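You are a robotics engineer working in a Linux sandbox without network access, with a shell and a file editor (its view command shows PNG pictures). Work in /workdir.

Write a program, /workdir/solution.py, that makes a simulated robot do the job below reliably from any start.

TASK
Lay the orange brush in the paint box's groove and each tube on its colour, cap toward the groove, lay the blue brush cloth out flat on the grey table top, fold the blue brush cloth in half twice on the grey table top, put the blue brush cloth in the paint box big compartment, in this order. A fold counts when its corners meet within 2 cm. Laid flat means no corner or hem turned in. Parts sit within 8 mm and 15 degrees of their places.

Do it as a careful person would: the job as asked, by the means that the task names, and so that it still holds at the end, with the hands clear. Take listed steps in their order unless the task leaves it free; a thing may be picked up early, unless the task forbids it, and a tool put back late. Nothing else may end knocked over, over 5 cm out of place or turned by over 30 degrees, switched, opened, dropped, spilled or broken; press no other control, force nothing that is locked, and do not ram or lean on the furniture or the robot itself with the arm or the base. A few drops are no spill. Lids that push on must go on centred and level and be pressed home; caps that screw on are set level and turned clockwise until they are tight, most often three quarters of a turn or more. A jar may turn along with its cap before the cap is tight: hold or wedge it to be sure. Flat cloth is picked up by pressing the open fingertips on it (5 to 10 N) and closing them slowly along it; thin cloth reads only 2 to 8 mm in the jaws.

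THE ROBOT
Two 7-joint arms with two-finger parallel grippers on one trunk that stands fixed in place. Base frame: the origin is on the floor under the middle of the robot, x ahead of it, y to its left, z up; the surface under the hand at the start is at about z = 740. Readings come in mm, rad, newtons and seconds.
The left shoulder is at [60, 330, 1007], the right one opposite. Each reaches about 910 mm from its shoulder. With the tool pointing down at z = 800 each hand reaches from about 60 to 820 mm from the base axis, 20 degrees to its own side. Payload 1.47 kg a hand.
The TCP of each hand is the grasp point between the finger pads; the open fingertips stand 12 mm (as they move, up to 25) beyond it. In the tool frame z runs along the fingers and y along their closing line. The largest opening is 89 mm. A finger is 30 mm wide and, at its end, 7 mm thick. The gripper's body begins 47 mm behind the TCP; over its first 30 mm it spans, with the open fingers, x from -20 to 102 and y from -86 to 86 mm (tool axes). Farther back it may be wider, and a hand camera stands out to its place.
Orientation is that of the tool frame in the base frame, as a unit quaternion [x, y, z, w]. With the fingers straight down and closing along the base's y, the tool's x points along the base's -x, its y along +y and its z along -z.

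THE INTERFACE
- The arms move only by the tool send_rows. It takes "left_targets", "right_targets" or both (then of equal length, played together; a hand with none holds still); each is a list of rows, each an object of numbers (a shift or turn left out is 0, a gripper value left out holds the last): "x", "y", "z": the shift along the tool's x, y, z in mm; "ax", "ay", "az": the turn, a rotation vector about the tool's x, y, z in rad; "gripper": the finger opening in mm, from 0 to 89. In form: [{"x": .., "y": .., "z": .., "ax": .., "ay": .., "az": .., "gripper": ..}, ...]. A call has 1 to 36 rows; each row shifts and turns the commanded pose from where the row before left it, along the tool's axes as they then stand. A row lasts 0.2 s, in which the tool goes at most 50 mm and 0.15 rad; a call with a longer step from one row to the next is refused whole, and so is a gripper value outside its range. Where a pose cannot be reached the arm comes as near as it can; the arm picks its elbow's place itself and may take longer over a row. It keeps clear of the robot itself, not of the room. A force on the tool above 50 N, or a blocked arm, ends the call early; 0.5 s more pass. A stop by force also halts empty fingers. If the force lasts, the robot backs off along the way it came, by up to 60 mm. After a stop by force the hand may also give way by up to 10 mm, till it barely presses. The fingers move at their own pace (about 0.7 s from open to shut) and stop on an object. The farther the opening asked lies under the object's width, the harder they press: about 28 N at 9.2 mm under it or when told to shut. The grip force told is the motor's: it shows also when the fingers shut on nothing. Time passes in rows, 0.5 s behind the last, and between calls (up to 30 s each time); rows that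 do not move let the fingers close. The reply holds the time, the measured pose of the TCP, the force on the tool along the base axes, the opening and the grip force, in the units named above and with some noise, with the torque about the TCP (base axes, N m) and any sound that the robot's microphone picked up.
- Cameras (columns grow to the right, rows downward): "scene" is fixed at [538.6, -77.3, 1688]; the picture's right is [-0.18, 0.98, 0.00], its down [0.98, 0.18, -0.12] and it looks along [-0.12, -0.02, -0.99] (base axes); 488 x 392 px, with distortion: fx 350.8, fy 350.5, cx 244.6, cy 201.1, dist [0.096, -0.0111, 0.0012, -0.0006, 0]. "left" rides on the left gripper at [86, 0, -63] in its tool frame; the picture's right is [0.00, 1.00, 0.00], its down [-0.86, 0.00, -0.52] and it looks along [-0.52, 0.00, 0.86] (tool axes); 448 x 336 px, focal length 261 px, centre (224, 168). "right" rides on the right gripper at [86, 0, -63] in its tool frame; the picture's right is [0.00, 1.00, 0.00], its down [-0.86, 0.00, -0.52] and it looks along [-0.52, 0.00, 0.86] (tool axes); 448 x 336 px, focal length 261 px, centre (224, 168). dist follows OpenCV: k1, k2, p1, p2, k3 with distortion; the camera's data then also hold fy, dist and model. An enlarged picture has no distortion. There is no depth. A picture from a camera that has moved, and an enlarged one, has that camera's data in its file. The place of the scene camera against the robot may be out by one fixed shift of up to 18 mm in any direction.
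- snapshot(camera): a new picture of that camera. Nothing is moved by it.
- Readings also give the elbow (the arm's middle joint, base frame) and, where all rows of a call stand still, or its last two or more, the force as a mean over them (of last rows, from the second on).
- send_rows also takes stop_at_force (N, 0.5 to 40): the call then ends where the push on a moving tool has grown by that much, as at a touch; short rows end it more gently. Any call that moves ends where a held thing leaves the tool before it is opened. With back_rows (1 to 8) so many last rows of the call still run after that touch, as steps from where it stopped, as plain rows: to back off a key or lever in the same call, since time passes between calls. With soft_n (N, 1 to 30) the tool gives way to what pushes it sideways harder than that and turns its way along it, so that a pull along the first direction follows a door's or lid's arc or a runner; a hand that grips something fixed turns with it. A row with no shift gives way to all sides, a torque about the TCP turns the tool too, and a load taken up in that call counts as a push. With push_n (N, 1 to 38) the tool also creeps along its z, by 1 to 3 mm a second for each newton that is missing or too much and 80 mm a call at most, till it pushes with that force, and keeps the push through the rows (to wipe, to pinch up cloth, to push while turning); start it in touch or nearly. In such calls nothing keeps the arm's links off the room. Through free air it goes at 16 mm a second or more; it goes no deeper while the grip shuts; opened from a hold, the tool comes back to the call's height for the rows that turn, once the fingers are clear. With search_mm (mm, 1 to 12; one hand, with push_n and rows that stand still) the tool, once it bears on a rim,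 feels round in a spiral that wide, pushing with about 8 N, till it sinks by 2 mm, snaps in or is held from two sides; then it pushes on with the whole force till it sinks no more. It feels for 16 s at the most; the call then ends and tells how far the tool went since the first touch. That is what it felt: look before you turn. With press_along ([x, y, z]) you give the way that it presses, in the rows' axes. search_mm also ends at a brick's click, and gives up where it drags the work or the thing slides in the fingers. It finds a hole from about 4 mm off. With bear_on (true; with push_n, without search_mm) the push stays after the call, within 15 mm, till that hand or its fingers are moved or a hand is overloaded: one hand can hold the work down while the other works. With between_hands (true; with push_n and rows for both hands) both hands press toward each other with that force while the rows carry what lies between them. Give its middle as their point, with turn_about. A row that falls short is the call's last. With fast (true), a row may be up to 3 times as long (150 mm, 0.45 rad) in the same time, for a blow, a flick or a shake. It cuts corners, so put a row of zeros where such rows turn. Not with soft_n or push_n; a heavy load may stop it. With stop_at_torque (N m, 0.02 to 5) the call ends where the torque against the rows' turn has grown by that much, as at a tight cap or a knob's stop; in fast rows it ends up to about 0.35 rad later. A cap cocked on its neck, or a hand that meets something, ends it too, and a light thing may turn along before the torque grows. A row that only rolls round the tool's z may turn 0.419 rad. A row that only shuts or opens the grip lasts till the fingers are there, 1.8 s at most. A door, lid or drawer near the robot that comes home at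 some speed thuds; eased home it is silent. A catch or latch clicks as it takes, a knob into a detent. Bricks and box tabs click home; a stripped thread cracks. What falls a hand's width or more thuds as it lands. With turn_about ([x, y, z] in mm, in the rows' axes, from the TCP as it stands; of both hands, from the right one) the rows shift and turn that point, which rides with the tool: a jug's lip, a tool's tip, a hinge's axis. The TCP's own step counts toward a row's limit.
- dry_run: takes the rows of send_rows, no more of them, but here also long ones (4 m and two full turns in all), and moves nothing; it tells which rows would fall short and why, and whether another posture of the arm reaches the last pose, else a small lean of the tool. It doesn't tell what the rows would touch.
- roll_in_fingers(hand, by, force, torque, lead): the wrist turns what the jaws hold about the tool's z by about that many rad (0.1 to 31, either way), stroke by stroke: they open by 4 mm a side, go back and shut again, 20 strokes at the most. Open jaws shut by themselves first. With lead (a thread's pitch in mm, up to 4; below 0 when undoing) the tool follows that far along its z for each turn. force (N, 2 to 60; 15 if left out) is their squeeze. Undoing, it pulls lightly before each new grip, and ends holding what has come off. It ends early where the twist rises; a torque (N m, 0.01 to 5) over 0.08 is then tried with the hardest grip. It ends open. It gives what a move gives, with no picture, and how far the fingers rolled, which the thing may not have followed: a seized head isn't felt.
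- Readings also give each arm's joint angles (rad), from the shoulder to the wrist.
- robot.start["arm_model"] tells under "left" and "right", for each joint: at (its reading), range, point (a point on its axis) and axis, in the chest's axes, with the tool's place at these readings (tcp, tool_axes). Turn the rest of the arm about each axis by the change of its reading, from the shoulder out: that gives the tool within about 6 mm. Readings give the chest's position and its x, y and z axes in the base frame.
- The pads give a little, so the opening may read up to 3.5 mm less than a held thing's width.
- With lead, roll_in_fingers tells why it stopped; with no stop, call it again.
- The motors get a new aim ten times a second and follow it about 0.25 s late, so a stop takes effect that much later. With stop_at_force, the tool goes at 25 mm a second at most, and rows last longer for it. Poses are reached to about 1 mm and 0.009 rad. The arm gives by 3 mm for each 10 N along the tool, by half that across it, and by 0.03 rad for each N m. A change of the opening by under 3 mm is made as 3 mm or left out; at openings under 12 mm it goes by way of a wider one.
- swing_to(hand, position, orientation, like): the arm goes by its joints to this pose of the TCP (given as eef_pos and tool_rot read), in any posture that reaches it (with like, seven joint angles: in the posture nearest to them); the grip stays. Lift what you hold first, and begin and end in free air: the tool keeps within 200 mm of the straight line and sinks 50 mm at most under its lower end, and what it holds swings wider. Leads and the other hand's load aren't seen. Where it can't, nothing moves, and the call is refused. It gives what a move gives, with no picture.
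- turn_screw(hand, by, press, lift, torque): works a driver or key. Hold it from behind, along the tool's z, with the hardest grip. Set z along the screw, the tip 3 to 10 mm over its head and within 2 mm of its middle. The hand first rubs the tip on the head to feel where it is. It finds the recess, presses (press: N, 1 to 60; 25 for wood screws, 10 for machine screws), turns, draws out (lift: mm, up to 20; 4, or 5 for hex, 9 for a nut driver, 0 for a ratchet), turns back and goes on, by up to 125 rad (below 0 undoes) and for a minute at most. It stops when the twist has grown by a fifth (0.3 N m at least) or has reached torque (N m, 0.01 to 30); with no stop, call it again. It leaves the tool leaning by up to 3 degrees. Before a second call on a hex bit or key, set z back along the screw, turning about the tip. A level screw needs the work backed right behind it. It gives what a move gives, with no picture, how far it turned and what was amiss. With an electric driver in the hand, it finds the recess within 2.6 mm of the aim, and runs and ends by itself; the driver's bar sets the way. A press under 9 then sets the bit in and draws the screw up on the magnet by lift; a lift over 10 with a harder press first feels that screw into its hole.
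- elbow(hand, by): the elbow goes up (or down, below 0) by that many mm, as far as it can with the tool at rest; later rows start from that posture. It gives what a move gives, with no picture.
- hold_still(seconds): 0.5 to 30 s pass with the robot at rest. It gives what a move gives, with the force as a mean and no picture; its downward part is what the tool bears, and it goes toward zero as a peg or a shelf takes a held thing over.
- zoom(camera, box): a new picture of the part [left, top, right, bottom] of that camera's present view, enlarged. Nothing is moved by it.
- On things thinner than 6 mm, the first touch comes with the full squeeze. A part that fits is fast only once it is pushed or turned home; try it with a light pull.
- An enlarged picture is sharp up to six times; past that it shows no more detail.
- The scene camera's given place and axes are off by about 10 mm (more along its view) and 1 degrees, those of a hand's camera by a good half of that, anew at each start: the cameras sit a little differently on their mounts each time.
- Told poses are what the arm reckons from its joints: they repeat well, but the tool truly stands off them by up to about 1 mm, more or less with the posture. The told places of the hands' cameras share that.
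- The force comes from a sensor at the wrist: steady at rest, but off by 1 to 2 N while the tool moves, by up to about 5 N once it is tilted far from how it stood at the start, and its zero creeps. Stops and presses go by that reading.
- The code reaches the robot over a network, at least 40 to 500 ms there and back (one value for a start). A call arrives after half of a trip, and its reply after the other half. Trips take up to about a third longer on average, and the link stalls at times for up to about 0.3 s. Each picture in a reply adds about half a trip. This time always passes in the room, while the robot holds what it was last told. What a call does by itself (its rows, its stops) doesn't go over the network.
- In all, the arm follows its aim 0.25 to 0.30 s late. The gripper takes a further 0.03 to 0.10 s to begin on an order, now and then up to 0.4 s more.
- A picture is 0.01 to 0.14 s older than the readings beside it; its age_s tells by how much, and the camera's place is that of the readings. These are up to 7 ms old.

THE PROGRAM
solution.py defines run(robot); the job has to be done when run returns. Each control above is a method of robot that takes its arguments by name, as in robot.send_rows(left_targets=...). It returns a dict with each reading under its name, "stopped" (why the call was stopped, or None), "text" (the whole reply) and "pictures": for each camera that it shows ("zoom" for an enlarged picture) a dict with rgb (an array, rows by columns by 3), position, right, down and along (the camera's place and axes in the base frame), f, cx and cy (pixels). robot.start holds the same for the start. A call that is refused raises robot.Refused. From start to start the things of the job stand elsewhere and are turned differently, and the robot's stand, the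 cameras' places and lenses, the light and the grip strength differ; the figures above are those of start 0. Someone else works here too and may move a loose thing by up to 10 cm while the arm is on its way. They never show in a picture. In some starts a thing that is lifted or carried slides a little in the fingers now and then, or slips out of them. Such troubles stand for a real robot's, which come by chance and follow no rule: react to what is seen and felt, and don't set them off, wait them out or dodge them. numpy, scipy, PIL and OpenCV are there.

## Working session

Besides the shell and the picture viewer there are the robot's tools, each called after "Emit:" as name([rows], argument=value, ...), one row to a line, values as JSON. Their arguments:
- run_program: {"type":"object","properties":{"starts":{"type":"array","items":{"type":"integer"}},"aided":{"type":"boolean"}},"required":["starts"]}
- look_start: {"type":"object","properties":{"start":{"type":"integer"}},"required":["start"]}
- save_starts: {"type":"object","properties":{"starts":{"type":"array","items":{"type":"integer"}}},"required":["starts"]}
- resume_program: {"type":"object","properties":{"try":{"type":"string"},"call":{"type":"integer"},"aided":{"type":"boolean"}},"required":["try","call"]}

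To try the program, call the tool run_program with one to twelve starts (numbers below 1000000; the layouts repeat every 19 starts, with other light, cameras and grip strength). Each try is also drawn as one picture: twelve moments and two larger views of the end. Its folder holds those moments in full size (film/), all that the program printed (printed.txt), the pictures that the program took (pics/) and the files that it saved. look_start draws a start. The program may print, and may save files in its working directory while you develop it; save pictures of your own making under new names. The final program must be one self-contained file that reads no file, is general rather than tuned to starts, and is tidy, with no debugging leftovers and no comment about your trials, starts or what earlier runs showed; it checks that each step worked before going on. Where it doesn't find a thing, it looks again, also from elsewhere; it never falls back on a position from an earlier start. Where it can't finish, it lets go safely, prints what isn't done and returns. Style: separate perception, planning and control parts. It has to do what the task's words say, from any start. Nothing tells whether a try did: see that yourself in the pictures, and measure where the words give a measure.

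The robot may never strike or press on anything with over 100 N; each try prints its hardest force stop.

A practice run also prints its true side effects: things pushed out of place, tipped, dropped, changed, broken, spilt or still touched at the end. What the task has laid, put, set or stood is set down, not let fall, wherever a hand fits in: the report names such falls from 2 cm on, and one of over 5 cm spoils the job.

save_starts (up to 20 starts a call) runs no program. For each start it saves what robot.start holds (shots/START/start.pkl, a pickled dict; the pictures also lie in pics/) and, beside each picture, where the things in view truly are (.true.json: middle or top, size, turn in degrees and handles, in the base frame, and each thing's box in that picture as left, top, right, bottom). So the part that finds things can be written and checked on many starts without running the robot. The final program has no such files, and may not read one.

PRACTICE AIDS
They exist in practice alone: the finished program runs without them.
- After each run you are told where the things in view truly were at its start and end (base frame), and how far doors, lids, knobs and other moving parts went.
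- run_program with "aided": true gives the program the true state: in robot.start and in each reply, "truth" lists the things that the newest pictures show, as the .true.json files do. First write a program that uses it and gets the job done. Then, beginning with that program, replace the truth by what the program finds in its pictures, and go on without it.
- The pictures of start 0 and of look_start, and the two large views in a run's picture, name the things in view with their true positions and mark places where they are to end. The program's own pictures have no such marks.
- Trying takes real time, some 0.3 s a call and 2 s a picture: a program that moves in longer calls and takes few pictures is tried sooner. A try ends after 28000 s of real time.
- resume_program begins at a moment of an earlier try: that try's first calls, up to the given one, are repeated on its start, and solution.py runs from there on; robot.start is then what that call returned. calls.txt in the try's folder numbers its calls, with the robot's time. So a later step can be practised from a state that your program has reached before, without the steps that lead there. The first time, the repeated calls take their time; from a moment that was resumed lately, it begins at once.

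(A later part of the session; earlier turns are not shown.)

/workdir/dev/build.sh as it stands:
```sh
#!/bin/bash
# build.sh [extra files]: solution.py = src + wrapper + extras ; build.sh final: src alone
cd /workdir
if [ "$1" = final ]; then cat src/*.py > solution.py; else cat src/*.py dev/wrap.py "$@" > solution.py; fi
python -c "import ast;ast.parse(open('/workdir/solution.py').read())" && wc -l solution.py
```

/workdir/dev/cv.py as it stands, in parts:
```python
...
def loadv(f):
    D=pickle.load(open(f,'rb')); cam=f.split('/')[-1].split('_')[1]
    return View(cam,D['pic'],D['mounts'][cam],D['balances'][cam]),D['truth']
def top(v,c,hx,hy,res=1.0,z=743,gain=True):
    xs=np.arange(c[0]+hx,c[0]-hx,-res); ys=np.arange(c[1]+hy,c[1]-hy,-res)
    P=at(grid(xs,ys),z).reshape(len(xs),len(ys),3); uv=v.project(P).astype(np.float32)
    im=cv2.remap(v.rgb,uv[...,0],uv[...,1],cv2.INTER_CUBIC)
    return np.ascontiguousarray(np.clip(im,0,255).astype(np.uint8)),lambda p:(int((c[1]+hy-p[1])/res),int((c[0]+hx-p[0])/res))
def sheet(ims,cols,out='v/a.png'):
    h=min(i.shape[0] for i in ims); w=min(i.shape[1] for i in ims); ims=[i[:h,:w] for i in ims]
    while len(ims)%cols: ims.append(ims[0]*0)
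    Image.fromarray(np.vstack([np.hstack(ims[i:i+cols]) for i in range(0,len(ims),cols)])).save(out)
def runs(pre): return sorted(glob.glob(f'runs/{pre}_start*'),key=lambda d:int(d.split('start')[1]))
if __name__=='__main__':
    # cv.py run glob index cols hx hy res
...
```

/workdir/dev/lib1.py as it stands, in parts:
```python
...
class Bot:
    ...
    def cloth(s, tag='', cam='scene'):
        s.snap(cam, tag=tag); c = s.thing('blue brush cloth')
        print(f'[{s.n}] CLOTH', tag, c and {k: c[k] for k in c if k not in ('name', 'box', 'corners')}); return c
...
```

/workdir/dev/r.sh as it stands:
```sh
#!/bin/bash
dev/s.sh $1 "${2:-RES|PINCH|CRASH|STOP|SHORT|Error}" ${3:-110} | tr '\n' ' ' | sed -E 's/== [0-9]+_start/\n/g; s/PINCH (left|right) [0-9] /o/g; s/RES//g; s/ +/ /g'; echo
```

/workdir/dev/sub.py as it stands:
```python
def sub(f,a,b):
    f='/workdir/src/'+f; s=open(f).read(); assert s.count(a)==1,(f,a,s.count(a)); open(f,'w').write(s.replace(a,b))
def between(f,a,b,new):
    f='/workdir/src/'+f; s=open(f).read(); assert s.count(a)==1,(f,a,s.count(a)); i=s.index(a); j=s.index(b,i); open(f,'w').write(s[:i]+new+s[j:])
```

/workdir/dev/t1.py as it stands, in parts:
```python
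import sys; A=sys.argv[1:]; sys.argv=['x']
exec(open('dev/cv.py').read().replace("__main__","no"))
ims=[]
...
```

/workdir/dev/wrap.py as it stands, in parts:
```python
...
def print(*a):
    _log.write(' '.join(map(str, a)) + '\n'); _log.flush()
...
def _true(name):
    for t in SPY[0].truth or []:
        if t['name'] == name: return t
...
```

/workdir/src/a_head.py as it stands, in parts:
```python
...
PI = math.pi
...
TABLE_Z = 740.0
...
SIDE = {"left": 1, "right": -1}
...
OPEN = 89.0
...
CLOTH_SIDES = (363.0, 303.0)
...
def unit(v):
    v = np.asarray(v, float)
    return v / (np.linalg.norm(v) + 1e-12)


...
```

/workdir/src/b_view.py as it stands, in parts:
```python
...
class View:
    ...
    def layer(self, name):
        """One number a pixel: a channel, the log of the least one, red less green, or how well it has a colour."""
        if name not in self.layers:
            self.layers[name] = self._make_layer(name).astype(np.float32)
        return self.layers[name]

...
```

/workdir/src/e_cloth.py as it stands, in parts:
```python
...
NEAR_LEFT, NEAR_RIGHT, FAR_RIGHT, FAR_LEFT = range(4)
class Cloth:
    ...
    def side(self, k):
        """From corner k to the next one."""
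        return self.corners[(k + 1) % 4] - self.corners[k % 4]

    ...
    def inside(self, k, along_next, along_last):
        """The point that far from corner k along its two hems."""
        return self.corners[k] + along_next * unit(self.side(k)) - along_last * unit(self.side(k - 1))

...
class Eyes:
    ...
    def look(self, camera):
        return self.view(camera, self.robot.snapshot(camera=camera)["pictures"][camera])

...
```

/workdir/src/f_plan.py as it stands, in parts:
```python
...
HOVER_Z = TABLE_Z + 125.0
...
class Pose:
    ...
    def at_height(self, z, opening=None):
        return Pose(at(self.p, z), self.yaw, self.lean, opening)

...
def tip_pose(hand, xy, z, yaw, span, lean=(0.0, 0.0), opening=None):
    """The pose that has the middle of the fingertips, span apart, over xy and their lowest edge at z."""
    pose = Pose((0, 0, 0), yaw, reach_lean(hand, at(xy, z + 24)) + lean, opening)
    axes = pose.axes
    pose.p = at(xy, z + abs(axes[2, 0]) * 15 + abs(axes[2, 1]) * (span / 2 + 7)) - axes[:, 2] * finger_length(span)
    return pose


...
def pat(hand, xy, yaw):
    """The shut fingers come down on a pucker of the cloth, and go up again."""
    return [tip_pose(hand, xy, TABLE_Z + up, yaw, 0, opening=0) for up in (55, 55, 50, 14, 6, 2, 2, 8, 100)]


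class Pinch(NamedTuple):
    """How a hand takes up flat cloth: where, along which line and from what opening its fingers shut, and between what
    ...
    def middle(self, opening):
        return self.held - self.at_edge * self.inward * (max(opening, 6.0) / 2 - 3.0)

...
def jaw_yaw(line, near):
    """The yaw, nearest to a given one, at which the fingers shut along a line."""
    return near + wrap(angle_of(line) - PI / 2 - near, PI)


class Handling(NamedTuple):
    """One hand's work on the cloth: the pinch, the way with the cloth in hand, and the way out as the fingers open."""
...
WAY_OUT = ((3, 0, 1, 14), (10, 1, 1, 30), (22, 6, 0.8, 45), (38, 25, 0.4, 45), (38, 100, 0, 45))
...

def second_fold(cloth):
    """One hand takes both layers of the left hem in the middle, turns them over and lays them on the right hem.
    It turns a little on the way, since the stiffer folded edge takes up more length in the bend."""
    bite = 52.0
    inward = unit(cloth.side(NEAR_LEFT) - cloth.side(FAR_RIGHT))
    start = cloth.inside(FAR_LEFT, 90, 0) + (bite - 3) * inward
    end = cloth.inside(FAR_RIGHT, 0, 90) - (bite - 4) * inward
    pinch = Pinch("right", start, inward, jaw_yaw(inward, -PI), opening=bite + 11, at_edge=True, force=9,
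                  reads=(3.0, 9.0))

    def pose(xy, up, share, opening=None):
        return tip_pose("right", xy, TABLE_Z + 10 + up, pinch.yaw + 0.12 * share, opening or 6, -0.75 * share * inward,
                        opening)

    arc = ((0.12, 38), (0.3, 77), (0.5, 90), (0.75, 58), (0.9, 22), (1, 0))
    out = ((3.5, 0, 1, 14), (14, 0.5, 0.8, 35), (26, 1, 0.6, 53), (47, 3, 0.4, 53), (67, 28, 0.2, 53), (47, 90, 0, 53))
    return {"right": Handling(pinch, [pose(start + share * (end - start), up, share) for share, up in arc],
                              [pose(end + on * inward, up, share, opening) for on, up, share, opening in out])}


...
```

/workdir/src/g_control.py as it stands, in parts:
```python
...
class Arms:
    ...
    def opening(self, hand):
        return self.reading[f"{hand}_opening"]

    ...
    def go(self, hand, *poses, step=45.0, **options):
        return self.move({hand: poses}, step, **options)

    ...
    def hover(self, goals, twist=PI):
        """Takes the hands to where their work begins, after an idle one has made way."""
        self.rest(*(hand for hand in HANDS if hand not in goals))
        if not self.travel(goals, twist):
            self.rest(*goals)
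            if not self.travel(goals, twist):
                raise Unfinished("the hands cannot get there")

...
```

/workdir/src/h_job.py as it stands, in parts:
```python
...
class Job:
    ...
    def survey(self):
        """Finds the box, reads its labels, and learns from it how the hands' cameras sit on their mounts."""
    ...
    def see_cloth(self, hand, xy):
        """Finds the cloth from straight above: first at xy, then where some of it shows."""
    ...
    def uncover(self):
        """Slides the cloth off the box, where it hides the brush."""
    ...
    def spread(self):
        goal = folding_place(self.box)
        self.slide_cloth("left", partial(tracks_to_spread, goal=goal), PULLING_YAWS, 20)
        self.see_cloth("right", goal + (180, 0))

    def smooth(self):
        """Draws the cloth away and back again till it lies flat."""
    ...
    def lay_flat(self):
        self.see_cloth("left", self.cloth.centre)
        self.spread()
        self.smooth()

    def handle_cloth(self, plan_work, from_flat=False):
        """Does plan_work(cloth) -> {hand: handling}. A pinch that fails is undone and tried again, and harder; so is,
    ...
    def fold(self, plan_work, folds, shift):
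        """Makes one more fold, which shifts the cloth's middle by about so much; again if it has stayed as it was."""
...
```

```bash
cd /workdir && diff old_src_055/f_plan.py src/f_plan.py; ls runs/048_start324/p*right* runs/055_start343/p*right* runs/043_start304/p*right* | tail -50; for r in 043 044 048 054; do dev/r.sh $r 'PINCH' | cut -c1-100; done
```

```text
298c298
< SPINE_X = 410.0
---
> SPINE_X = 414.0
400c400,401
<     Then they pat the ends of the fold, where the pinch may have left a dent."""
---
>     The pinch is wide, since a short stretch of the cloth is too stiff to rise in a clean ridge."""
>     opening = 56.0
402c403
<     hang = CLOTH_SIDES[0] / 2 - 18
---
>     hang = (CLOTH_SIDES[0] - opening) / 2 + 6
406c407
<         held = middle + 24 * unit(cloth.centre - middle)
---
>         held = middle + 17 * unit(cloth.centre - middle)
408,409c409,410
<         pinch = Pinch(hand, held, ahead, jaw_yaw(ahead, SIDE[hand] * 1.5 * PI), opening=48, at_edge=False, force=7,
<                       reads=(1.2, OPEN))
---
>         pinch = Pinch(hand, held, ahead, jaw_yaw(ahead, SIDE[hand] * 1.5 * PI), opening, at_edge=False, force=7,
>                       reads=(1.8, OPEN))
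417,418c418
<         out = [pose(on, 8 + up, lean, opening) for on, up, lean, opening in WAY_OUT[:-1]]
<         return Handling(pinch, way, out + pat(hand, goal + 4 * ahead + 7 * unit(middle - held), pinch.yaw))
---
>         return Handling(pinch, way, [pose(on, 8 + up, lean, opening) for on, up, lean, opening in WAY_OUT])
runs/043_start304/p004_right_approach_box-survey.pkl
runs/043_start304/p006_right_approach_box-survey.pkl
runs/043_start304/p008_right_survey.pkl
runs/043_start304/p125_right_reach_cloth-slide_cloth-lay_flat.pkl
runs/043_start304/p134_right_see_cloth-lay_flat.pkl
runs/043_start304/p140_right_reach_cloth-handle_cloth-fold.pkl
runs/043_start304/p153_right_see_cloth-fold.pkl
runs/043_start304/p155_right_reach_cloth-handle_cloth-fold.pkl
runs/043_start304/p157_right_see_cloth-reach_cloth-handle_cloth.pkl
runs/043_start304/p167_right_see_cloth-fold.pkl
runs/043_start304/p173_right_reach_cloth-handle_cloth-put_in_box.pkl
runs/043_start304/p175_right_see_cloth-reach_cloth-handle_cloth.pkl
runs/048_start324/p004_right_approach_box-survey.pkl
runs/048_start324/p006_right_survey.pkl
runs/048_start324/p026_right_reach_cloth-slide_cloth-uncover.pkl
runs/048_start324/p142_right_reach_cloth-slide_cloth-lay_flat.pkl
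runs/048_start324/p150_right_see_cloth-lay_flat.pkl
runs/048_start324/p156_right_reach_cloth-handle_cloth-fold.pkl
runs/048_start324/p170_right_see_cloth-fold.pkl
runs/048_start324/p172_right_reach_cloth-handle_cloth-fold.pkl
runs/048_start324/p181_right_see_cloth-fold.pkl
runs/055_start343/p031_right_close.pkl
runs/055_start343/p158_right_close.pkl
runs/055_start343/p167_right_see_cloth.pkl
runs/055_start343/p174_right_close.pkl
runs/055_start343/p190_right_see_cloth.pkl
runs/055_start343/p192_right_close.pkl
runs/055_start343/p202_right_see_cloth.pkl

304 o2.4 o2.4 o6.0 o3.6 
305 o2.9 o2.4 o6.5 o4.0 
306 o2.4 o2.4 o6.4 o8.0 
307 o2.3 o2.3 o5.9 o4.0 
308 o2.4 o2.4 o6.4 o4.4 
309 o2.8 o2.5 o6.4 o4.5 
310 o2.8 o2.8 o6.0 o4.0 
311 o2.4 o2.4 o6.0 o9.3 
312 o2.4 o2.4 o10.4 o3.6 
313 o2.4 o2.4 o6.5 o4.8 

314 o2.4 o2.4 o6.0 o4.8 
315 o2.4 o2.4 o11.6 o4.1 
316 o2.3 o2.3 o11.7 o3.9 
317 o2.4 o2.4 o6.4 o8.8 
318 o2.2 o2.2 o5.5 o4.1 
319 o2.3 o2.3 o6.5 o8.7 
320 o2.5 o2.5 o5.9 o12.7 
321 o2.4 o2.4 o6.5 o4.0 
322 o2.5 o2.5 o5.9 o3.9 
323 o2.4 o2.4 o6.1 o3.5 

324 o2.3 o2.3 o6.4 o9.7 
325 o2.4 o2.4 o6.4 o4.0 
326 o2.5 o2.9 o6.1 o8.6 
327 o2.4 o2.4 o5.3 o4.1 
328 o2.3 o2.3 o13.3 
329 o2.8 o2.8 o6.5 o4.3 
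330 o2.4 o2.4 o6.3 o3.8 
331 o2.4 o2.4 o5.9 o9.7 

332 
333 
334 
335 
336 
337 
```

```bash
cd /workdir && python - <<'EOF'
exec(open('/workdir/dev/sub.py').read())
sub('f_plan.py','''def second_fold(cloth):''','''def unfolding(cloth):
    """The hands lift the doubled cloth by the far corners of its top layer till it hangs open, and lay it down away
    from the robot."""
    ahead = unit(cloth.side(NEAR_RIGHT) - cloth.side(FAR_LEFT))

    def handling(hand, held):
        pinch = Pinch(hand, held, ahead, jaw_yaw(ahead, SIDE[hand] * 1.5 * PI), opening=48, at_edge=False, force=7,
                      reads=(1.2, OPEN))

        def pose(x, up, opening=None):
            return tip_pose(hand, (x, held[1]), TABLE_Z + up, pinch.yaw, opening or 6, opening=opening)

        way = [pose(held[0] - 90, 130), pose(300, 325), pose(315, 295), pose(655, 30), pose(665, 10)]
        return Handling(pinch, way, [pose(665, up, opening) for up, opening in ((8, 20), (7, 48), (100, 48))])

    return {"left": handling("left", cloth.inside(FAR_LEFT, 45, 22)),
            "right": handling("right", cloth.inside(FAR_RIGHT, 22, 45))}


def second_fold(cloth):''')
EOF
cat > dev/x14.py <<'EOF'
def fold1(cloth, opening=48.0, inset=24, patted=True, dx=0):
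    ahead = unit(cloth.side(FAR_LEFT) - cloth.side(NEAR_RIGHT))
    hang = (CLOTH_SIDES[0] - opening) / 2 + 6
    run = 1.5 * hang
    def handling(hand, middle):
        held = middle + inset * unit(cloth.centre - middle)
        goal = held + (386 + opening / 2 - cloth.centre[0], 0)
        pinch = Pinch(hand, held, ahead, jaw_yaw(ahead, SIDE[hand] * 1.5 * PI), opening, at_edge=False, force=7, reads=(1.8, OPEN))
        def pose(on, up, lean=0.0, opening=None):
            return tip_pose(hand, goal + on * ahead, TABLE_Z + up, pinch.yaw, opening or 6, -0.4 * lean * ahead, opening)
        way = [tip_pose(hand, held, TABLE_Z + 0.6 * hang, pinch.yaw, 6), pose(-run - 30, hang + 25), pose(-run, hang),
               pose(-0.45 * run, 0.45 * hang, 0.5), pose(-18, 14, 1), pose(0, 8, 1)]
        out = [pose(on, 8 + up, lean, opening) for on, up, lean, opening in WAY_OUT]
        if patted: out = out[:-1] + pat(hand, goal + (4 - dx) * ahead + (inset - 17) * unit(middle - held), pinch.yaw)
        return Handling(pinch, way, out)
    return {"left": handling("left", cloth.middle(FAR_LEFT)), "right": handling("right", cloth.middle(NEAR_RIGHT))}
def corners4():
    t = _true('blue brush cloth')
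    if t is None: return None
    C = np.array(t['own_corners'], float); C = C[np.argsort(C[:, 1])]
    return C[:2][np.argsort(C[:2, 2], kind='stable')], C[2:][np.argsort(C[2:, 2], kind='stable')], t['top_z']
def fmt(v): return ','.join(str(int(x)) for x in np.round(v))
def trial2(job, tag, plan=None):
    A = job.arms; R, L, top = corners4(); w = (plan or second_fold)(job.cloth)['right']; p = w.pinch
    A.hover({'right': p.pose(p.opening).at_height(HOVER_Z, OPEN)}, twist=0.9)
    A.pinch({'right': p}, 0); o = A.opening('right')
    A.go('right', w.way[0], step=14)
    v = job.eyes.look('right'); cv2.imwrite(f'peek_{tag}.png', cv2.resize(v.pic['rgb'][60:300, 64:384, ::-1], (200, 150))); c = corners4()
    print('RES', tag, 'f1', fmt((L[1] - L[0])[:2]), fmt((R[1] - R[0])[:2]), 'top', int(top), f'o{o:.1f}>{A.opening("right"):.1f}', 'up', c and fmt(c[1][1] - c[1][0]), c and int(c[1][0][2]))
    def pose(on, up, l, opening=None):
        return tip_pose(p.hand, p.held - (22 + on) * p.inward, TABLE_Z + 8 + up, p.yaw, opening or 6, 0.3 * l * p.inward, opening)
    A.go('right', pose(-12, 16, 0.5), pose(0, 0, 1), *[pose(*s) for s in ((3, 0, 1, 14), (8, 1, 1, 30), (12, 6, 0.8, 45), (12, 100, 0, 45))], step=12)
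    job.see_cloth('right', job.cloth.centre)
def reset(job, tag):
    job.handle_cloth(unfolding)
    c = job.see_cloth('right', np.array([520, job.cloth.centre[1]])); print('RES unf', tag, fmt(c.lengths), fmt(c.gaps), fmt(c.corners[:, 0]))
    job.spread(); job.smooth()
EOF
cat > dev/x14a.py <<'EOF'
def experiment(robot):
    job = Job(robot); job.survey(); job.uncover(); job.lay_flat()
    V = [('a', {}), ('b', dict(opening=56, inset=17)), ('c', dict(opening=56, inset=17, patted=False))]
    k0 = int(abs(robot.start['left_eef_pos'][2]) * 10) % len(V)
    for k in range(3):
        name, kw = V[(k + k0) % len(V)]
        job.fold(partial(fold1, **kw), 1, (30, 0))
        trial2(job, f'{name}{k:02d}')
        reset(job, k)
EOF
dev/build.sh dev/x14.py dev/x14a.py
```

```text
1820 solution.py
```

Emit:
run_program(starts=[361,367,371,316], aided=true)

```text
start 361: the program ran to its end; ended at 1272 s after 596 calls; force stops 0; side effects: none; picture: runs/067_start361/film.png
truly, at the start (base frame, mm): white small tube middle [548.0, 146.0, 754.0], turned -90.0 degrees; yellow small tube middle [444.0, 14.0, 754.0], turned 90.0 degrees; red small tube middle [548.0, 15.0, 754.0], turned 90.0 degrees; green small tube middle [444.0, 146.0, 754.0], turned -90.0 degrees; blue small tube middle [496.0, 14.0, 754.0], turned 90.0 degrees; black small tube middle [496.0, 146.0, 754.0], turned -90.0 degrees; blue brush cloth middle [714.0, 22.0, 747.0], its own corners [[559.0, 201.0, 751.0], [513.0, -79.0, 741.0], [867.0, -151.0, 741.0], [907.0, 149.0, 741.0]], 100% lying open; grey table top top [573.0, -370.0, 740.0], turned 90.0 degrees; paint box big compartment top [512.0, 80.0, 746.0], turned -90.0 degrees; paint box middle [438.0, 80.0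, 753.0], turned -90.0 degrees; canvas key middle [441.0, 319.0, 759.0], turned -180.0 degrees; canvas key middle [389.0, 319.0, 759.0], turned -180.0 degrees; canvas key middle [493.0, 319.0, 759.0], turned -180.0 degrees; canvas key middle [337.0, 319.0, 759.0], turned -180.0 degrees; key rest middle [415.0, 355.0, 748.0], turned -90.0 degrees; canvas key middle [441.0, 399.0, 759.0], turned -180.0 degrees
truly, at the end (base frame, mm): white small tube middle [548.0, 146.0, 754.0], turned -90.0 degrees; yellow small tube middle [444.0, 14.0, 754.0], turned 90.0 degrees; red small tube middle [548.0, 15.0, 754.0], turned 90.0 degrees; green small tube middle [444.0, 146.0, 754.0], turned -90.0 degrees; blue small tube middle [496.0, 14.0, 754.0], turned 90.0 degrees; black small tube middle [496.0, 146.0, 754.0], turned -90.0 degrees; orange brush middle [589.0, 81.0, 752.0], turned -90.0 degrees; blue brush cloth middle [448.0, -256.0, 741.0], its own corners [[267.0, -100.0, 744.0], [261.0, -400.0, 741.0], [622.0, -408.0, 741.0], [626.0, -109.0, 741.0]], 100% lying open; grey table top top [573.0, -370.0, 740.0], turned 90.0 degrees; paint box big compartment top [512.0, 80.0, 746.0], turned -90.0 degrees; long stretcher bar middle [275.0, 660.0, 757.0], turned 90.0 degrees; canvas key middle [337.0, 399.0, 759.0], turned -180.0 degrees; canvas key middle [389.0, 399.0, 759.0], turned -180.0 degrees; canvas key middle [441.0, 399.0, 759.0], turned -180.0 degrees; canvas key middle [493.0, 399.0, 759.0], turned -180.0 degrees; key rest middle [415.0, 355.0, 748.0], turned -90.0 degrees

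start 367: the program ran to its end; ended at 395 s after 182 calls; force stops 1, the hardest at 50 N; side effects: none; picture: runs/067_start367/film.png
truly, at the start (base frame, mm): white small tube middle [548.0, 246.0, 754.0], turned -90.0 degrees; yellow small tube middle [444.0, 114.0, 754.0], turned 90.0 degrees; red small tube middle [548.0, 115.0, 754.0], turned 90.0 degrees; green small tube middle [444.0, 246.0, 754.0], turned -90.0 degrees; blue small tube middle [496.0, 114.0, 754.0], turned 90.0 degrees; black small tube middle [496.0, 246.0, 754.0], turned -90.0 degrees; blue brush cloth middle [738.0, 120.0, 745.0], its own corners [[575.0, 291.0, 748.0], [542.0, 3.0, 741.0], [900.0, -44.0, 741.0], [925.0, 257.0, 741.0]], 100% lying open; grey table top top [573.0, -270.0, 740.0], turned 90.0 degrees; paint box big compartment top [512.0, 180.0, 746.0], turned -90.0 degrees; canvas key middle [441.0, 419.0, 759.0], turned -180.0 degrees; canvas key middle [493.0, 419.0, 759.0], turned -180.0 degrees; canvas key middle [389.0, 419.0, 759.0], turned -180.0 degrees; canvas key middle [337.0, 419.0, 759.0], turned -180.0 degrees; key rest middle [415.0, 455.0, 748.0], turned -90.0 degrees; canvas key middle [441.0, 499.0, 759.0], turned -180.0 degrees; canvas key middle [493.0, 499.0, 759.0], turned -180.0 degrees
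truly, at the end (base frame, mm): white small tube middle [548.0, 246.0, 754.0], turned -90.0 degrees; yellow small tube middle [444.0, 114.0, 754.0], turned 90.0 degrees; red small tube middle [548.0, 115.0, 754.0], turned 90.0 degrees; green small tube middle [444.0, 246.0, 754.0], turned -90.0 degrees; blue small tube middle [496.0, 114.0, 754.0], turned 90.0 degrees; black small tube middle [496.0, 246.0, 754.0], turned -90.0 degrees; orange brush middle [589.0, 181.0, 752.0], turned -90.0 degrees; blue brush cloth middle [371.0, -147.0, 743.0], its own corners [[462.0, 3.0, 741.0], [427.0, -280.0, 741.0], [460.0, -293.0, 741.0], [417.0, -2.0, 743.0]], 52% lying open; grey table top top [573.0, -270.0, 740.0], turned 90.0 degrees; paint box big compartment top [512.0, 180.0, 746.0], turned -90.0 degrees; canvas key middle [337.0, 499.0, 759.0], turned -180.0 degrees; canvas key middle [389.0, 499.0, 759.0], turned -180.0 degrees; canvas key middle [441.0, 499.0, 759.0], turned -180.0 degrees; canvas key middle [337.0, 419.0, 759.0], turned -180.0 degrees; canvas key middle [389.0, 419.0, 759.0], turned -180.0 degrees; key rest middle [415.0, 455.0, 748.0], turned -90.0 degrees

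start 371: the program ran to its end; ended at 407 s after 182 calls; force stops 0; side effects: none; picture: runs/067_start371/film.png
truly, at the start (base frame, mm): white small tube middle [548.0, 246.0, 754.0], turned -90.0 degrees; yellow small tube middle [444.0, 114.0, 754.0], turned 90.0 degrees; red small tube middle [548.0, 114.0, 754.0], turned 90.0 degrees; green small tube middle [444.0, 246.0, 754.0], turned -90.0 degrees; blue small tube middle [496.0, 114.0, 754.0], turned 90.0 degrees; black small tube middle [496.0, 246.0, 754.0], turned -90.0 degrees; orange brush middle [589.0, 180.0, 752.0], turned -90.0 degrees; blue brush cloth middle [764.0, 137.0, 744.0], its own corners [[617.0, 311.0, 760.0], [573.0, 24.0, 748.0], [930.0, -21.0, 741.0], [923.0, 273.0, 741.0]], 94% lying open; grey table top top [573.0, -270.0, 740.0], turned 90.0 degrees; paint box big compartment top [512.0, 180.0, 746.0], turned -90.0 degrees; paint box middle [438.0, 180.0, 753.0], turned -90.0 degrees; canvas key middle [389.0, 419.0, 759.0], turned -180.0 degrees; canvas key middle [337.0, 419.0, 759.0], turned -180.0 degrees; canvas key middle [441.0, 419.0, 759.0], turned -180.0 degrees; canvas key middle [493.0, 419.0, 759.0], turned -180.0 degrees; key rest middle [415.0, 455.0, 748.0], turned -90.0 degrees
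truly, at the end (base frame, mm): white small tube middle [548.0, 246.0, 754.0], turned -90.0 degrees; yellow small tube middle [444.0, 114.0, 754.0], turned 90.0 degrees; red small tube middle [548.0, 114.0, 754.0], turned 90.0 degrees; green small tube middle [444.0, 246.0, 754.0], turned -90.0 degrees; blue small tube middle [496.0, 114.0, 754.0], turned 90.0 degrees; black small tube middle [496.0, 246.0, 754.0], turned -90.0 degrees; orange brush middle [589.0, 180.0, 752.0], turned -90.0 degrees; blue brush cloth middle [391.0, -143.0, 744.0], its own corners [[388.0, -25.0, 741.0], [275.0, -297.0, 741.0], [564.0, -253.0, 743.0], [508.0, 36.0, 741.0]], 74% lying open; grey table top top [573.0, -270.0, 740.0], turned 90.0 degrees; paint box big compartment top [512.0, 180.0, 746.0], turned -90.0 degrees; canvas key middle [337.0, 499.0, 759.0], turned 180.0 degrees; canvas key middle [389.0, 499.0, 759.0], turned 180.0 degrees; canvas key middle [441.0, 499.0, 759.0], turned 180.0 degrees; canvas key middle [337.0, 419.0, 759.0], turned -180.0 degrees; canvas key middle [389.0, 419.0, 759.0], turned -180.0 degrees; key rest middle [415.0, 455.0, 748.0], turned -90.0 degrees

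start 316: the program ran to its end; ended at 793 s after 337 calls; force stops 1, the hardest at 50 N; side effects: none; picture: runs/067_start316/film.png
truly, at the start (base frame, mm): white small tube middle [548.0, 246.0, 754.0], turned -90.0 degrees; yellow small tube middle [444.0, 114.0, 754.0], turned 90.0 degrees; red small tube middle [548.0, 115.0, 754.0], turned 90.0 degrees; green small tube middle [444.0, 246.0, 754.0], turned -90.0 degrees; blue small tube middle [496.0, 114.0, 754.0], turned 90.0 degrees; black small tube middle [496.0, 246.0, 754.0], turned -90.0 degrees; blue brush cloth middle [730.0, 127.0, 746.0], its own corners [[560.0, 292.0, 754.0], [538.0, 4.0, 741.0], [897.0, -32.0, 741.0], [912.0, 270.0, 741.0]], 100% lying open; grey table top top [573.0, -270.0, 740.0], turned 90.0 degrees; paint box big compartment top [512.0, 180.0, 746.0], turned -90.0 degrees; canvas key middle [441.0, 419.0, 759.0], turned -180.0 degrees; canvas key middle [389.0, 419.0, 759.0], turned -180.0 degrees; canvas key middle [493.0, 419.0, 759.0], turned -180.0 degrees; canvas key middle [337.0, 419.0, 759.0], turned -180.0 degrees; key rest middle [415.0, 455.0, 748.0], turned -90.0 degrees; canvas key middle [441.0, 499.0, 759.0], turned -180.0 degrees; canvas key middle [389.0, 499.0, 759.0], turned -180.0 degrees
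truly, at the end (base frame, mm): white small tube middle [548.0, 246.0, 754.0], turned -90.0 degrees; yellow small tube middle [444.0, 114.0, 754.0], turned 90.0 degrees; red small tube middle [548.0, 115.0, 754.0], turned 90.0 degrees; green small tube middle [444.0, 246.0, 754.0], turned -90.0 degrees; blue small tube middle [496.0, 114.0, 754.0], turned 90.0 degrees; black small tube middle [496.0, 246.0, 754.0], turned -90.0 degrees; orange brush middle [589.0, 181.0, 752.0], turned -90.0 degrees; blue brush cloth middle [421.0, -132.0, 744.0], its own corners [[281.0, 1.0, 744.0], [279.0, -293.0, 753.0], [549.0, -251.0, 741.0], [561.0, 43.0, 741.0]], 81% lying open; grey table top top [573.0, -270.0, 740.0], turned 90.0 degrees; paint box big compartment top [512.0, 180.0, 746.0], turned -90.0 degrees; canvas key middle [337.0, 499.0, 759.0], turned -180.0 degrees; canvas key middle [389.0, 499.0, 759.0], turned -180.0 degrees; canvas key middle [337.0, 419.0, 759.0], turned -180.0 degrees; canvas key middle [389.0, 419.0, 759.0], turned -180.0 degrees; key rest middle [415.0, 455.0, 748.0], turned -90.0 degrees; canvas key middle [441.0, 419.0, 759.0], turned -180.0 degrees
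```

```bash
cd /workdir; for d in runs/067*; do echo == $d; grep -E "RES|STOP|Unfin|NOTE" $d/log.txt | cut -c1-150; done; grep -B12 -A3 "STOP" runs/067_start367/log.txt | cut -c1-200; cat > dev/t2.py <<'EOF'
import sys; A=sys.argv[1:]; sys.argv=['x']
exec(open('dev/cv.py').read().replace("__main__","no"))
ims=[]
for d in runs(A[0]):
    for f in sorted(glob.glob(d+'/p*'+A[1]+'*.pkl')):
        v,T=loadv(f); im,px=top(v,v.position[:2],280,220,1.8); cv2.putText(im,d[-3:]+' '+f.split('/p')[-1][:3],(3,12),0,0.45,(255,0,255)); ims.append(im)
sheet(ims,int(A[2]))
EOF
python dev/t2.py 067 see_cloth-reset 8
```

```text
== runs/067_start316
NOTE lopsided right
NOTE lopsided right
NOTE lopsided right
NOTE lopsided right
   STOP stopped in row 24 (right hand): the force on the tool passed its limit at 50 N (the readings are from after the stop); the commanded pose is
RES b00 f1 -5,-2 2,-1 top 759 o5.9>5.9 up 0,-1,14 779
RES unf 0 181,279,319,129 8,5,0,18 574,441,673,697
    raise Unfinished("the cloth does not lie flat")
<run_path>.Unfinished: the cloth does not lie flat
== runs/067_start361
NOTE lopsided right
NOTE lopsided right
NOTE lopsided right
NOTE lopsided right
RES c00 f1 -4,-9 5,-7 top 758 o3.1>3.1 up -2,-4,18 777
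RES unf 0 305,300,293,321 5,2,1,3 374,381,681,694
NOTE lopsided right
NOTE lopsided right
NOTE lopsided right
NOTE lopsided right
RES a01 f1 -5,13 41,14 top 773 o6.8>6.5 up -17,2,2 774
RES unf 1 302,324,300,323 5,1,15,2 373,378,703,696
RES b02 f1 -7,-4 0,0 top 759 o13.2>13.2 up -9,6,25 755
RES unf 2 301,307,298,326 6,1,1,5 373,380,687,698
== runs/067_start367
   STOP stopped in row 4 (right hand): the force on the tool passed its limit at 50 N (the readings are from after the stop); the commanded pose is 
RES b00 f1 -2,-4 11,-3 top 758 o13.6>13.6 up -33,-30,16 741
RES unf 0 294,125,292,175 3,5,2,4 548,559,684,722
    raise Unfinished("the cloth does not lie flat")
<run_path>.Unfinished: the cloth does not lie flat
== runs/067_start371
NOTE not still there right
RES c00 f1 -6,-4 3,-2 top 759 o10.7>11.1 up -1,0,11 769
RES unf 0 194,299,312,123 4,2,2,26 596,438,683,717
    raise Unfinished("the cloth does not lie flat")
<run_path>.Unfinished: the cloth does not lie flat
[52] t=122.6 move/pinch/handle_cloth l [463.0, -17.1, 801.8] F=[0.3, 0.4, -0.2] o=55.6 j=[ 0.8  0.4 -0. ] r [461.9, -284.3, 800.3] F=[0.3, 0.4, -0.1] o=55.6 j=[-0.   0.1  0.2]
[53] t=123.9 move/pinch/handle_cloth l [460.6, -16.2, 767.6] F=[0.3, 0.2, -0.6] o=55.6 j=[ 0.8  0.5 -0. ] r [462.0, -284.4, 769.6] F=[0.3, 0.3, 0.0] o=55.6 j=[-0.   0.2  0.1]
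[54] t=125.6 grip/pinch/handle_cloth l [461.3, -16.5, 763.2] F=[-1.1, 2.4, 7.4] o=56.4 j=[ 0.8  0.5 -0. ] r [462.2, -284.3, 763.0] F=[-0.7, -0.4, 6.9] o=56.4 j=[-0.   0.2  0.1]
[55] t=129.7 pinch/handle_cloth/fold l [462.0, -18.3, 766.3] F=[0.2, -0.3, 6.5] o=2.4 j=[ 0.8  0.5 -0. ] r [463.2, -283.6, 766.0] F=[-0.9, 1.3, 6.3] o=2.4 j=[-0.   0.2  0.1]
[56] t=132.2 pinch/handle_cloth/fold l [461.2, -16.6, 777.1] F=[0.2, -1.0, -0.4] o=2.4 j=[ 0.8  0.5 -0. ] r [462.3, -283.7, 779.0] F=[0.2, 1.5, -0.2] o=2.4 j=[-0.   0.2  0.2]
PINCH left 0 2.4 True
PINCH right 0 2.4 True
[57] PIC left handle_cloth-fold-experiment
[58] PIC right handle_cloth-fold-experiment
[59] t=138.4 move/handle/handle_cloth l [670.8, -14.3, 943.2] F=[0.0, -1.8, 0.1] o=2.4 j=[ 0.6  0.9 -0.1] r [672.5, -283.5, 940.4] F=[-0.1, 2.3, 0.0] o=2.4 j=[-0.   0.5  0.1]
[60] t=144.9 move/handle/handle_cloth l [403.5, -16.3, 775.0] F=[-0.7, -1.8, -0.4] o=2.4 j=[ 1.4  0.4 -0.6] r [403.3, -283.9, 774.6] F=[1.3, 2.2, 0.8] o=2.4 j=[ 1.5  0.2 -1.5]
[61] t=147.2 move/handle/handle_cloth l [389.9, -14.2, 784.4] F=[0.0, 0.9, -0.3] o=45.2 j=[ 1.4  0.3 -0.5] r [381.7, -285.7, 770.1] F=[1.0, 0.9, 3.6] o=45.6 j=[ 1.5 -0.  -1.7]
   STOP stopped in row 4 (right hand): the force on the tool passed its limit at 50 N (the readings are from after the stop); the commanded pose is 
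[62] t=151.5 move/travel/rest l [331.2, 559.7, 999.5] F=[-0.2, 0.2, -0.1] o=88.8 j=[ 0.5 -0.8 -0.9]
[63] t=156.7 move/travel/look_down r [448.9, -149.2, 1161.1] F=[1.5, -0.3, 0.2] o=88.8 j=[ 1.6 -0.7 -0.6]
[64] PIC right see_cloth-fold-experiment
```

View /workdir/v/a.png

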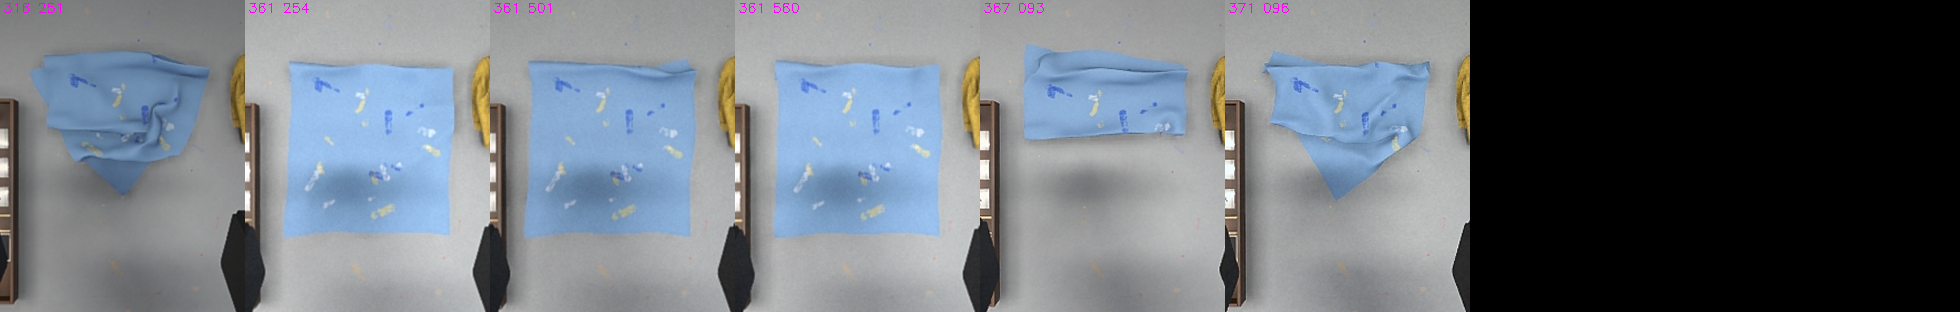

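```bash
cd /workdir && for d in runs/066* runs/048* runs/067_start316; do echo ${d#runs/} $(grep -m1 -A12 "PINCH right" $d/log.txt | grep -E "handle/handle_cloth" | sed -E 's/.* r (\[[^]]*\]) F=(\[[^]]*\]) o=[^ ]* j=(\[[^]]*\])/\3/' | tr '\n' ' ') $(grep -m1 -A12 "PINCH right" $d/log.txt | grep -E "handle/handle_cloth" | sed -E 's/.*t=([0-9.]*) .*/\1/' | tr '\n' ' '); done; grep -B4 -A4 "blocked" runs/066_start362/log.txt | cut -c1-220; cat > dev/t3.py <<'EOF'
import sys; A=sys.argv[1:]; sys.argv=['x']
exec(open('dev/cv.py').read().replace("__main__","no"))
ims=[]
for f in A:
    v,T=loadv(f); im=np.clip(v.rgb[100:250,84:364],0,255).astype(np.uint8).copy(); m=cv2.cvtColor((v.layer('cloth')[100:250,84:364]*255).astype(np.uint8),cv2.COLOR_GRAY2BGR)
    cv2.putText(im,f[5:8]+' '+f.split('start')[1][:8],(3,12),0,0.45,(255,0,255)); ims.append(np.vstack([im,m]))
sheet(ims,6)
EOF
python dev/t3.py $(ls runs/067_start316/p*right_handle_cloth-fold*) $(ls runs/067_start361/p*right_handle_cloth-fold*|head -6) runs/066_start361/p*right_handle_cloth-fold*
```

```text
066_start361 [-0.2 0.6 0.2] [-0.2 0.1 0.2] [-0.7 -0.4 0.5] 336.9 342.8 345.8
066_start362 [-0. 0.5 0.1] [ 1.4 0.3 -1.5] [ 1.2 1.4 -1.8] 398.0 404.6 409.3
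066_start363 [-0. 0.5 0.1] [ 1.4 0.3 -1.5] [ 2.5 0.5 -2.3] 395.0 401.9 406.9
066_start364 [ 0.2 0.5 -0. ] [ 2.1 0.8 -1.4] [ 2.2 0.9 -2. ] 371.9 378.9 382.1
066_start365 [-0. 0.5 0.1] [ 1.9 0.4 -1.4] [ 2.2 0.7 -2.1] 339.8 346.6 349.4
066_start366 [-0. 0.5 0.1] [ 1.9 0.4 -1.4] [ 2.2 0.7 -2.1] 352.5 359.3 362.1
066_start367 [-0. 0.5 0.1] [ 1.4 0.3 -1.5] [ 1.2 -0.7 -1.1] 346.2 352.6 356.2
066_start368 [-0. 0.5 0.1] [ 2. 1. -1.5] [ 2. 1. -2.] 390.3 397.3 400.2
066_start369 [ 0.2 0.5 -0. ] [ 2.1 0.8 -1.4] [ 2.2 0.9 -2. ] 344.4 351.2 354.0
066_start370 [-0. 0.5 0.1] [ 2. 1. -1.5] [ 2. 1. -2.] 367.2 374.2 377.0
066_start371 [-0. 0.5 0.1] [ 1.9 0.4 -1.4] [ 2.2 0.7 -2.1] 360.5 367.3 370.4
066_start372 [-0. 0.5 0.1] [ 1.9 0.4 -1.4] [ 2.2 0.7 -2.1] 357.9 364.8 367.7
048_start324 [-0. 0.5 0.1] [ 1.5 0.3 -1.6] [ 2.3 0.4 -2.2] 431.9 438.9 446.7
048_start325 [0. 0.5 0.1] [ 1.5 0. -1.2] [ 2.2 -0.8 -1.6] 348.6 355.4 361.9
048_start326 [ 0.2 0.6 -0. ] [ 2.1 0.9 -1.4] [ 2. 0.8 -1.8] 376.6 383.8 389.6
048_start327 [0. 0.5 0.1] [ 1.4 0. -1. ] [ 2.1 0.6 -2. ] 376.9 383.8 390.6
048_start328 [0. 0.5 0.1] [ 1.6 0.2 -1.6] [ 2.3 0.4 -2.2] 346.3 353.0 360.4
048_start329 [0. 0.5 0.1] [ 1.6 0. -1.2] [ 2.2 -0.8 -1.6] 357.2 364.2 370.8
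048_start330 [-0. 0.5 0.1] [ 1.1 0. -0.7] [-0.8 -0.4 0.9] 334.3 341.2 348.1
048_start331 [ 0.2 0.5 -0. ] [ 2.1 0.9 -1.4] [ 2.1 0.8 -1.8] 344.9 351.9 357.5
067_start316
[153] PIC right handle_cloth-fold
[154] t=398.0 move/handle/handle_cloth l [670.8, -18.0, 940.8] F=[0.2, -0.7, -0.7] o=2.8 j=[ 0.6  0.9 -0.1] r [672.9, -288.8, 940.3] F=[-0.6, 0.5, -0.8] o=2.8 j=[-0.   0.5  0.1]
[155] t=404.6 move/handle/handle_cloth l [404.3, -18.4, 774.7] F=[0.6, -1.0, -0.5] o=2.8 j=[ 1.4  0.4 -0.6] r [404.6, -287.5, 774.4] F=[0.2, 0.0, 0.3] o=2.5 j=[ 1.4  0.3 -1.5]
[156] t=409.3 move/handle/handle_cloth l [376.1, -18.1, 871.7] F=[0.1, -0.3, -0.3] o=44.8 j=[ 1.2  0.1 -0.4] r [362.9, -307.1, 858.7] F=[0.6, -0.1, -0.4] o=45.1 j=[ 1.2  1.4 -1.8]
   STOP stopped in row 11 (right hand): the arm was blocked; the commanded pose is now the measured one
[157] t=413.5 move/travel/rest l [329.7, 560.8, 999.3] F=[0.1, -0.3, -0.3] o=88.8 j=[ 0.6 -0.9 -1. ]
[158] t=417.4 move/travel/look_down r [451.3, -152.8, 1161.7] F=[0.0, -0.3, 0.5] o=88.8 j=[ 1.6  0.9 -2.2]
[159] PIC right see_cloth-fold
CLOTH [[396, -8], [394, -310], [577, -307], [571, -2]] len [301.2 182.8 305.4 175.4] gaps [1.2 6.5 3.1 0.8] area 0.487 True
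```

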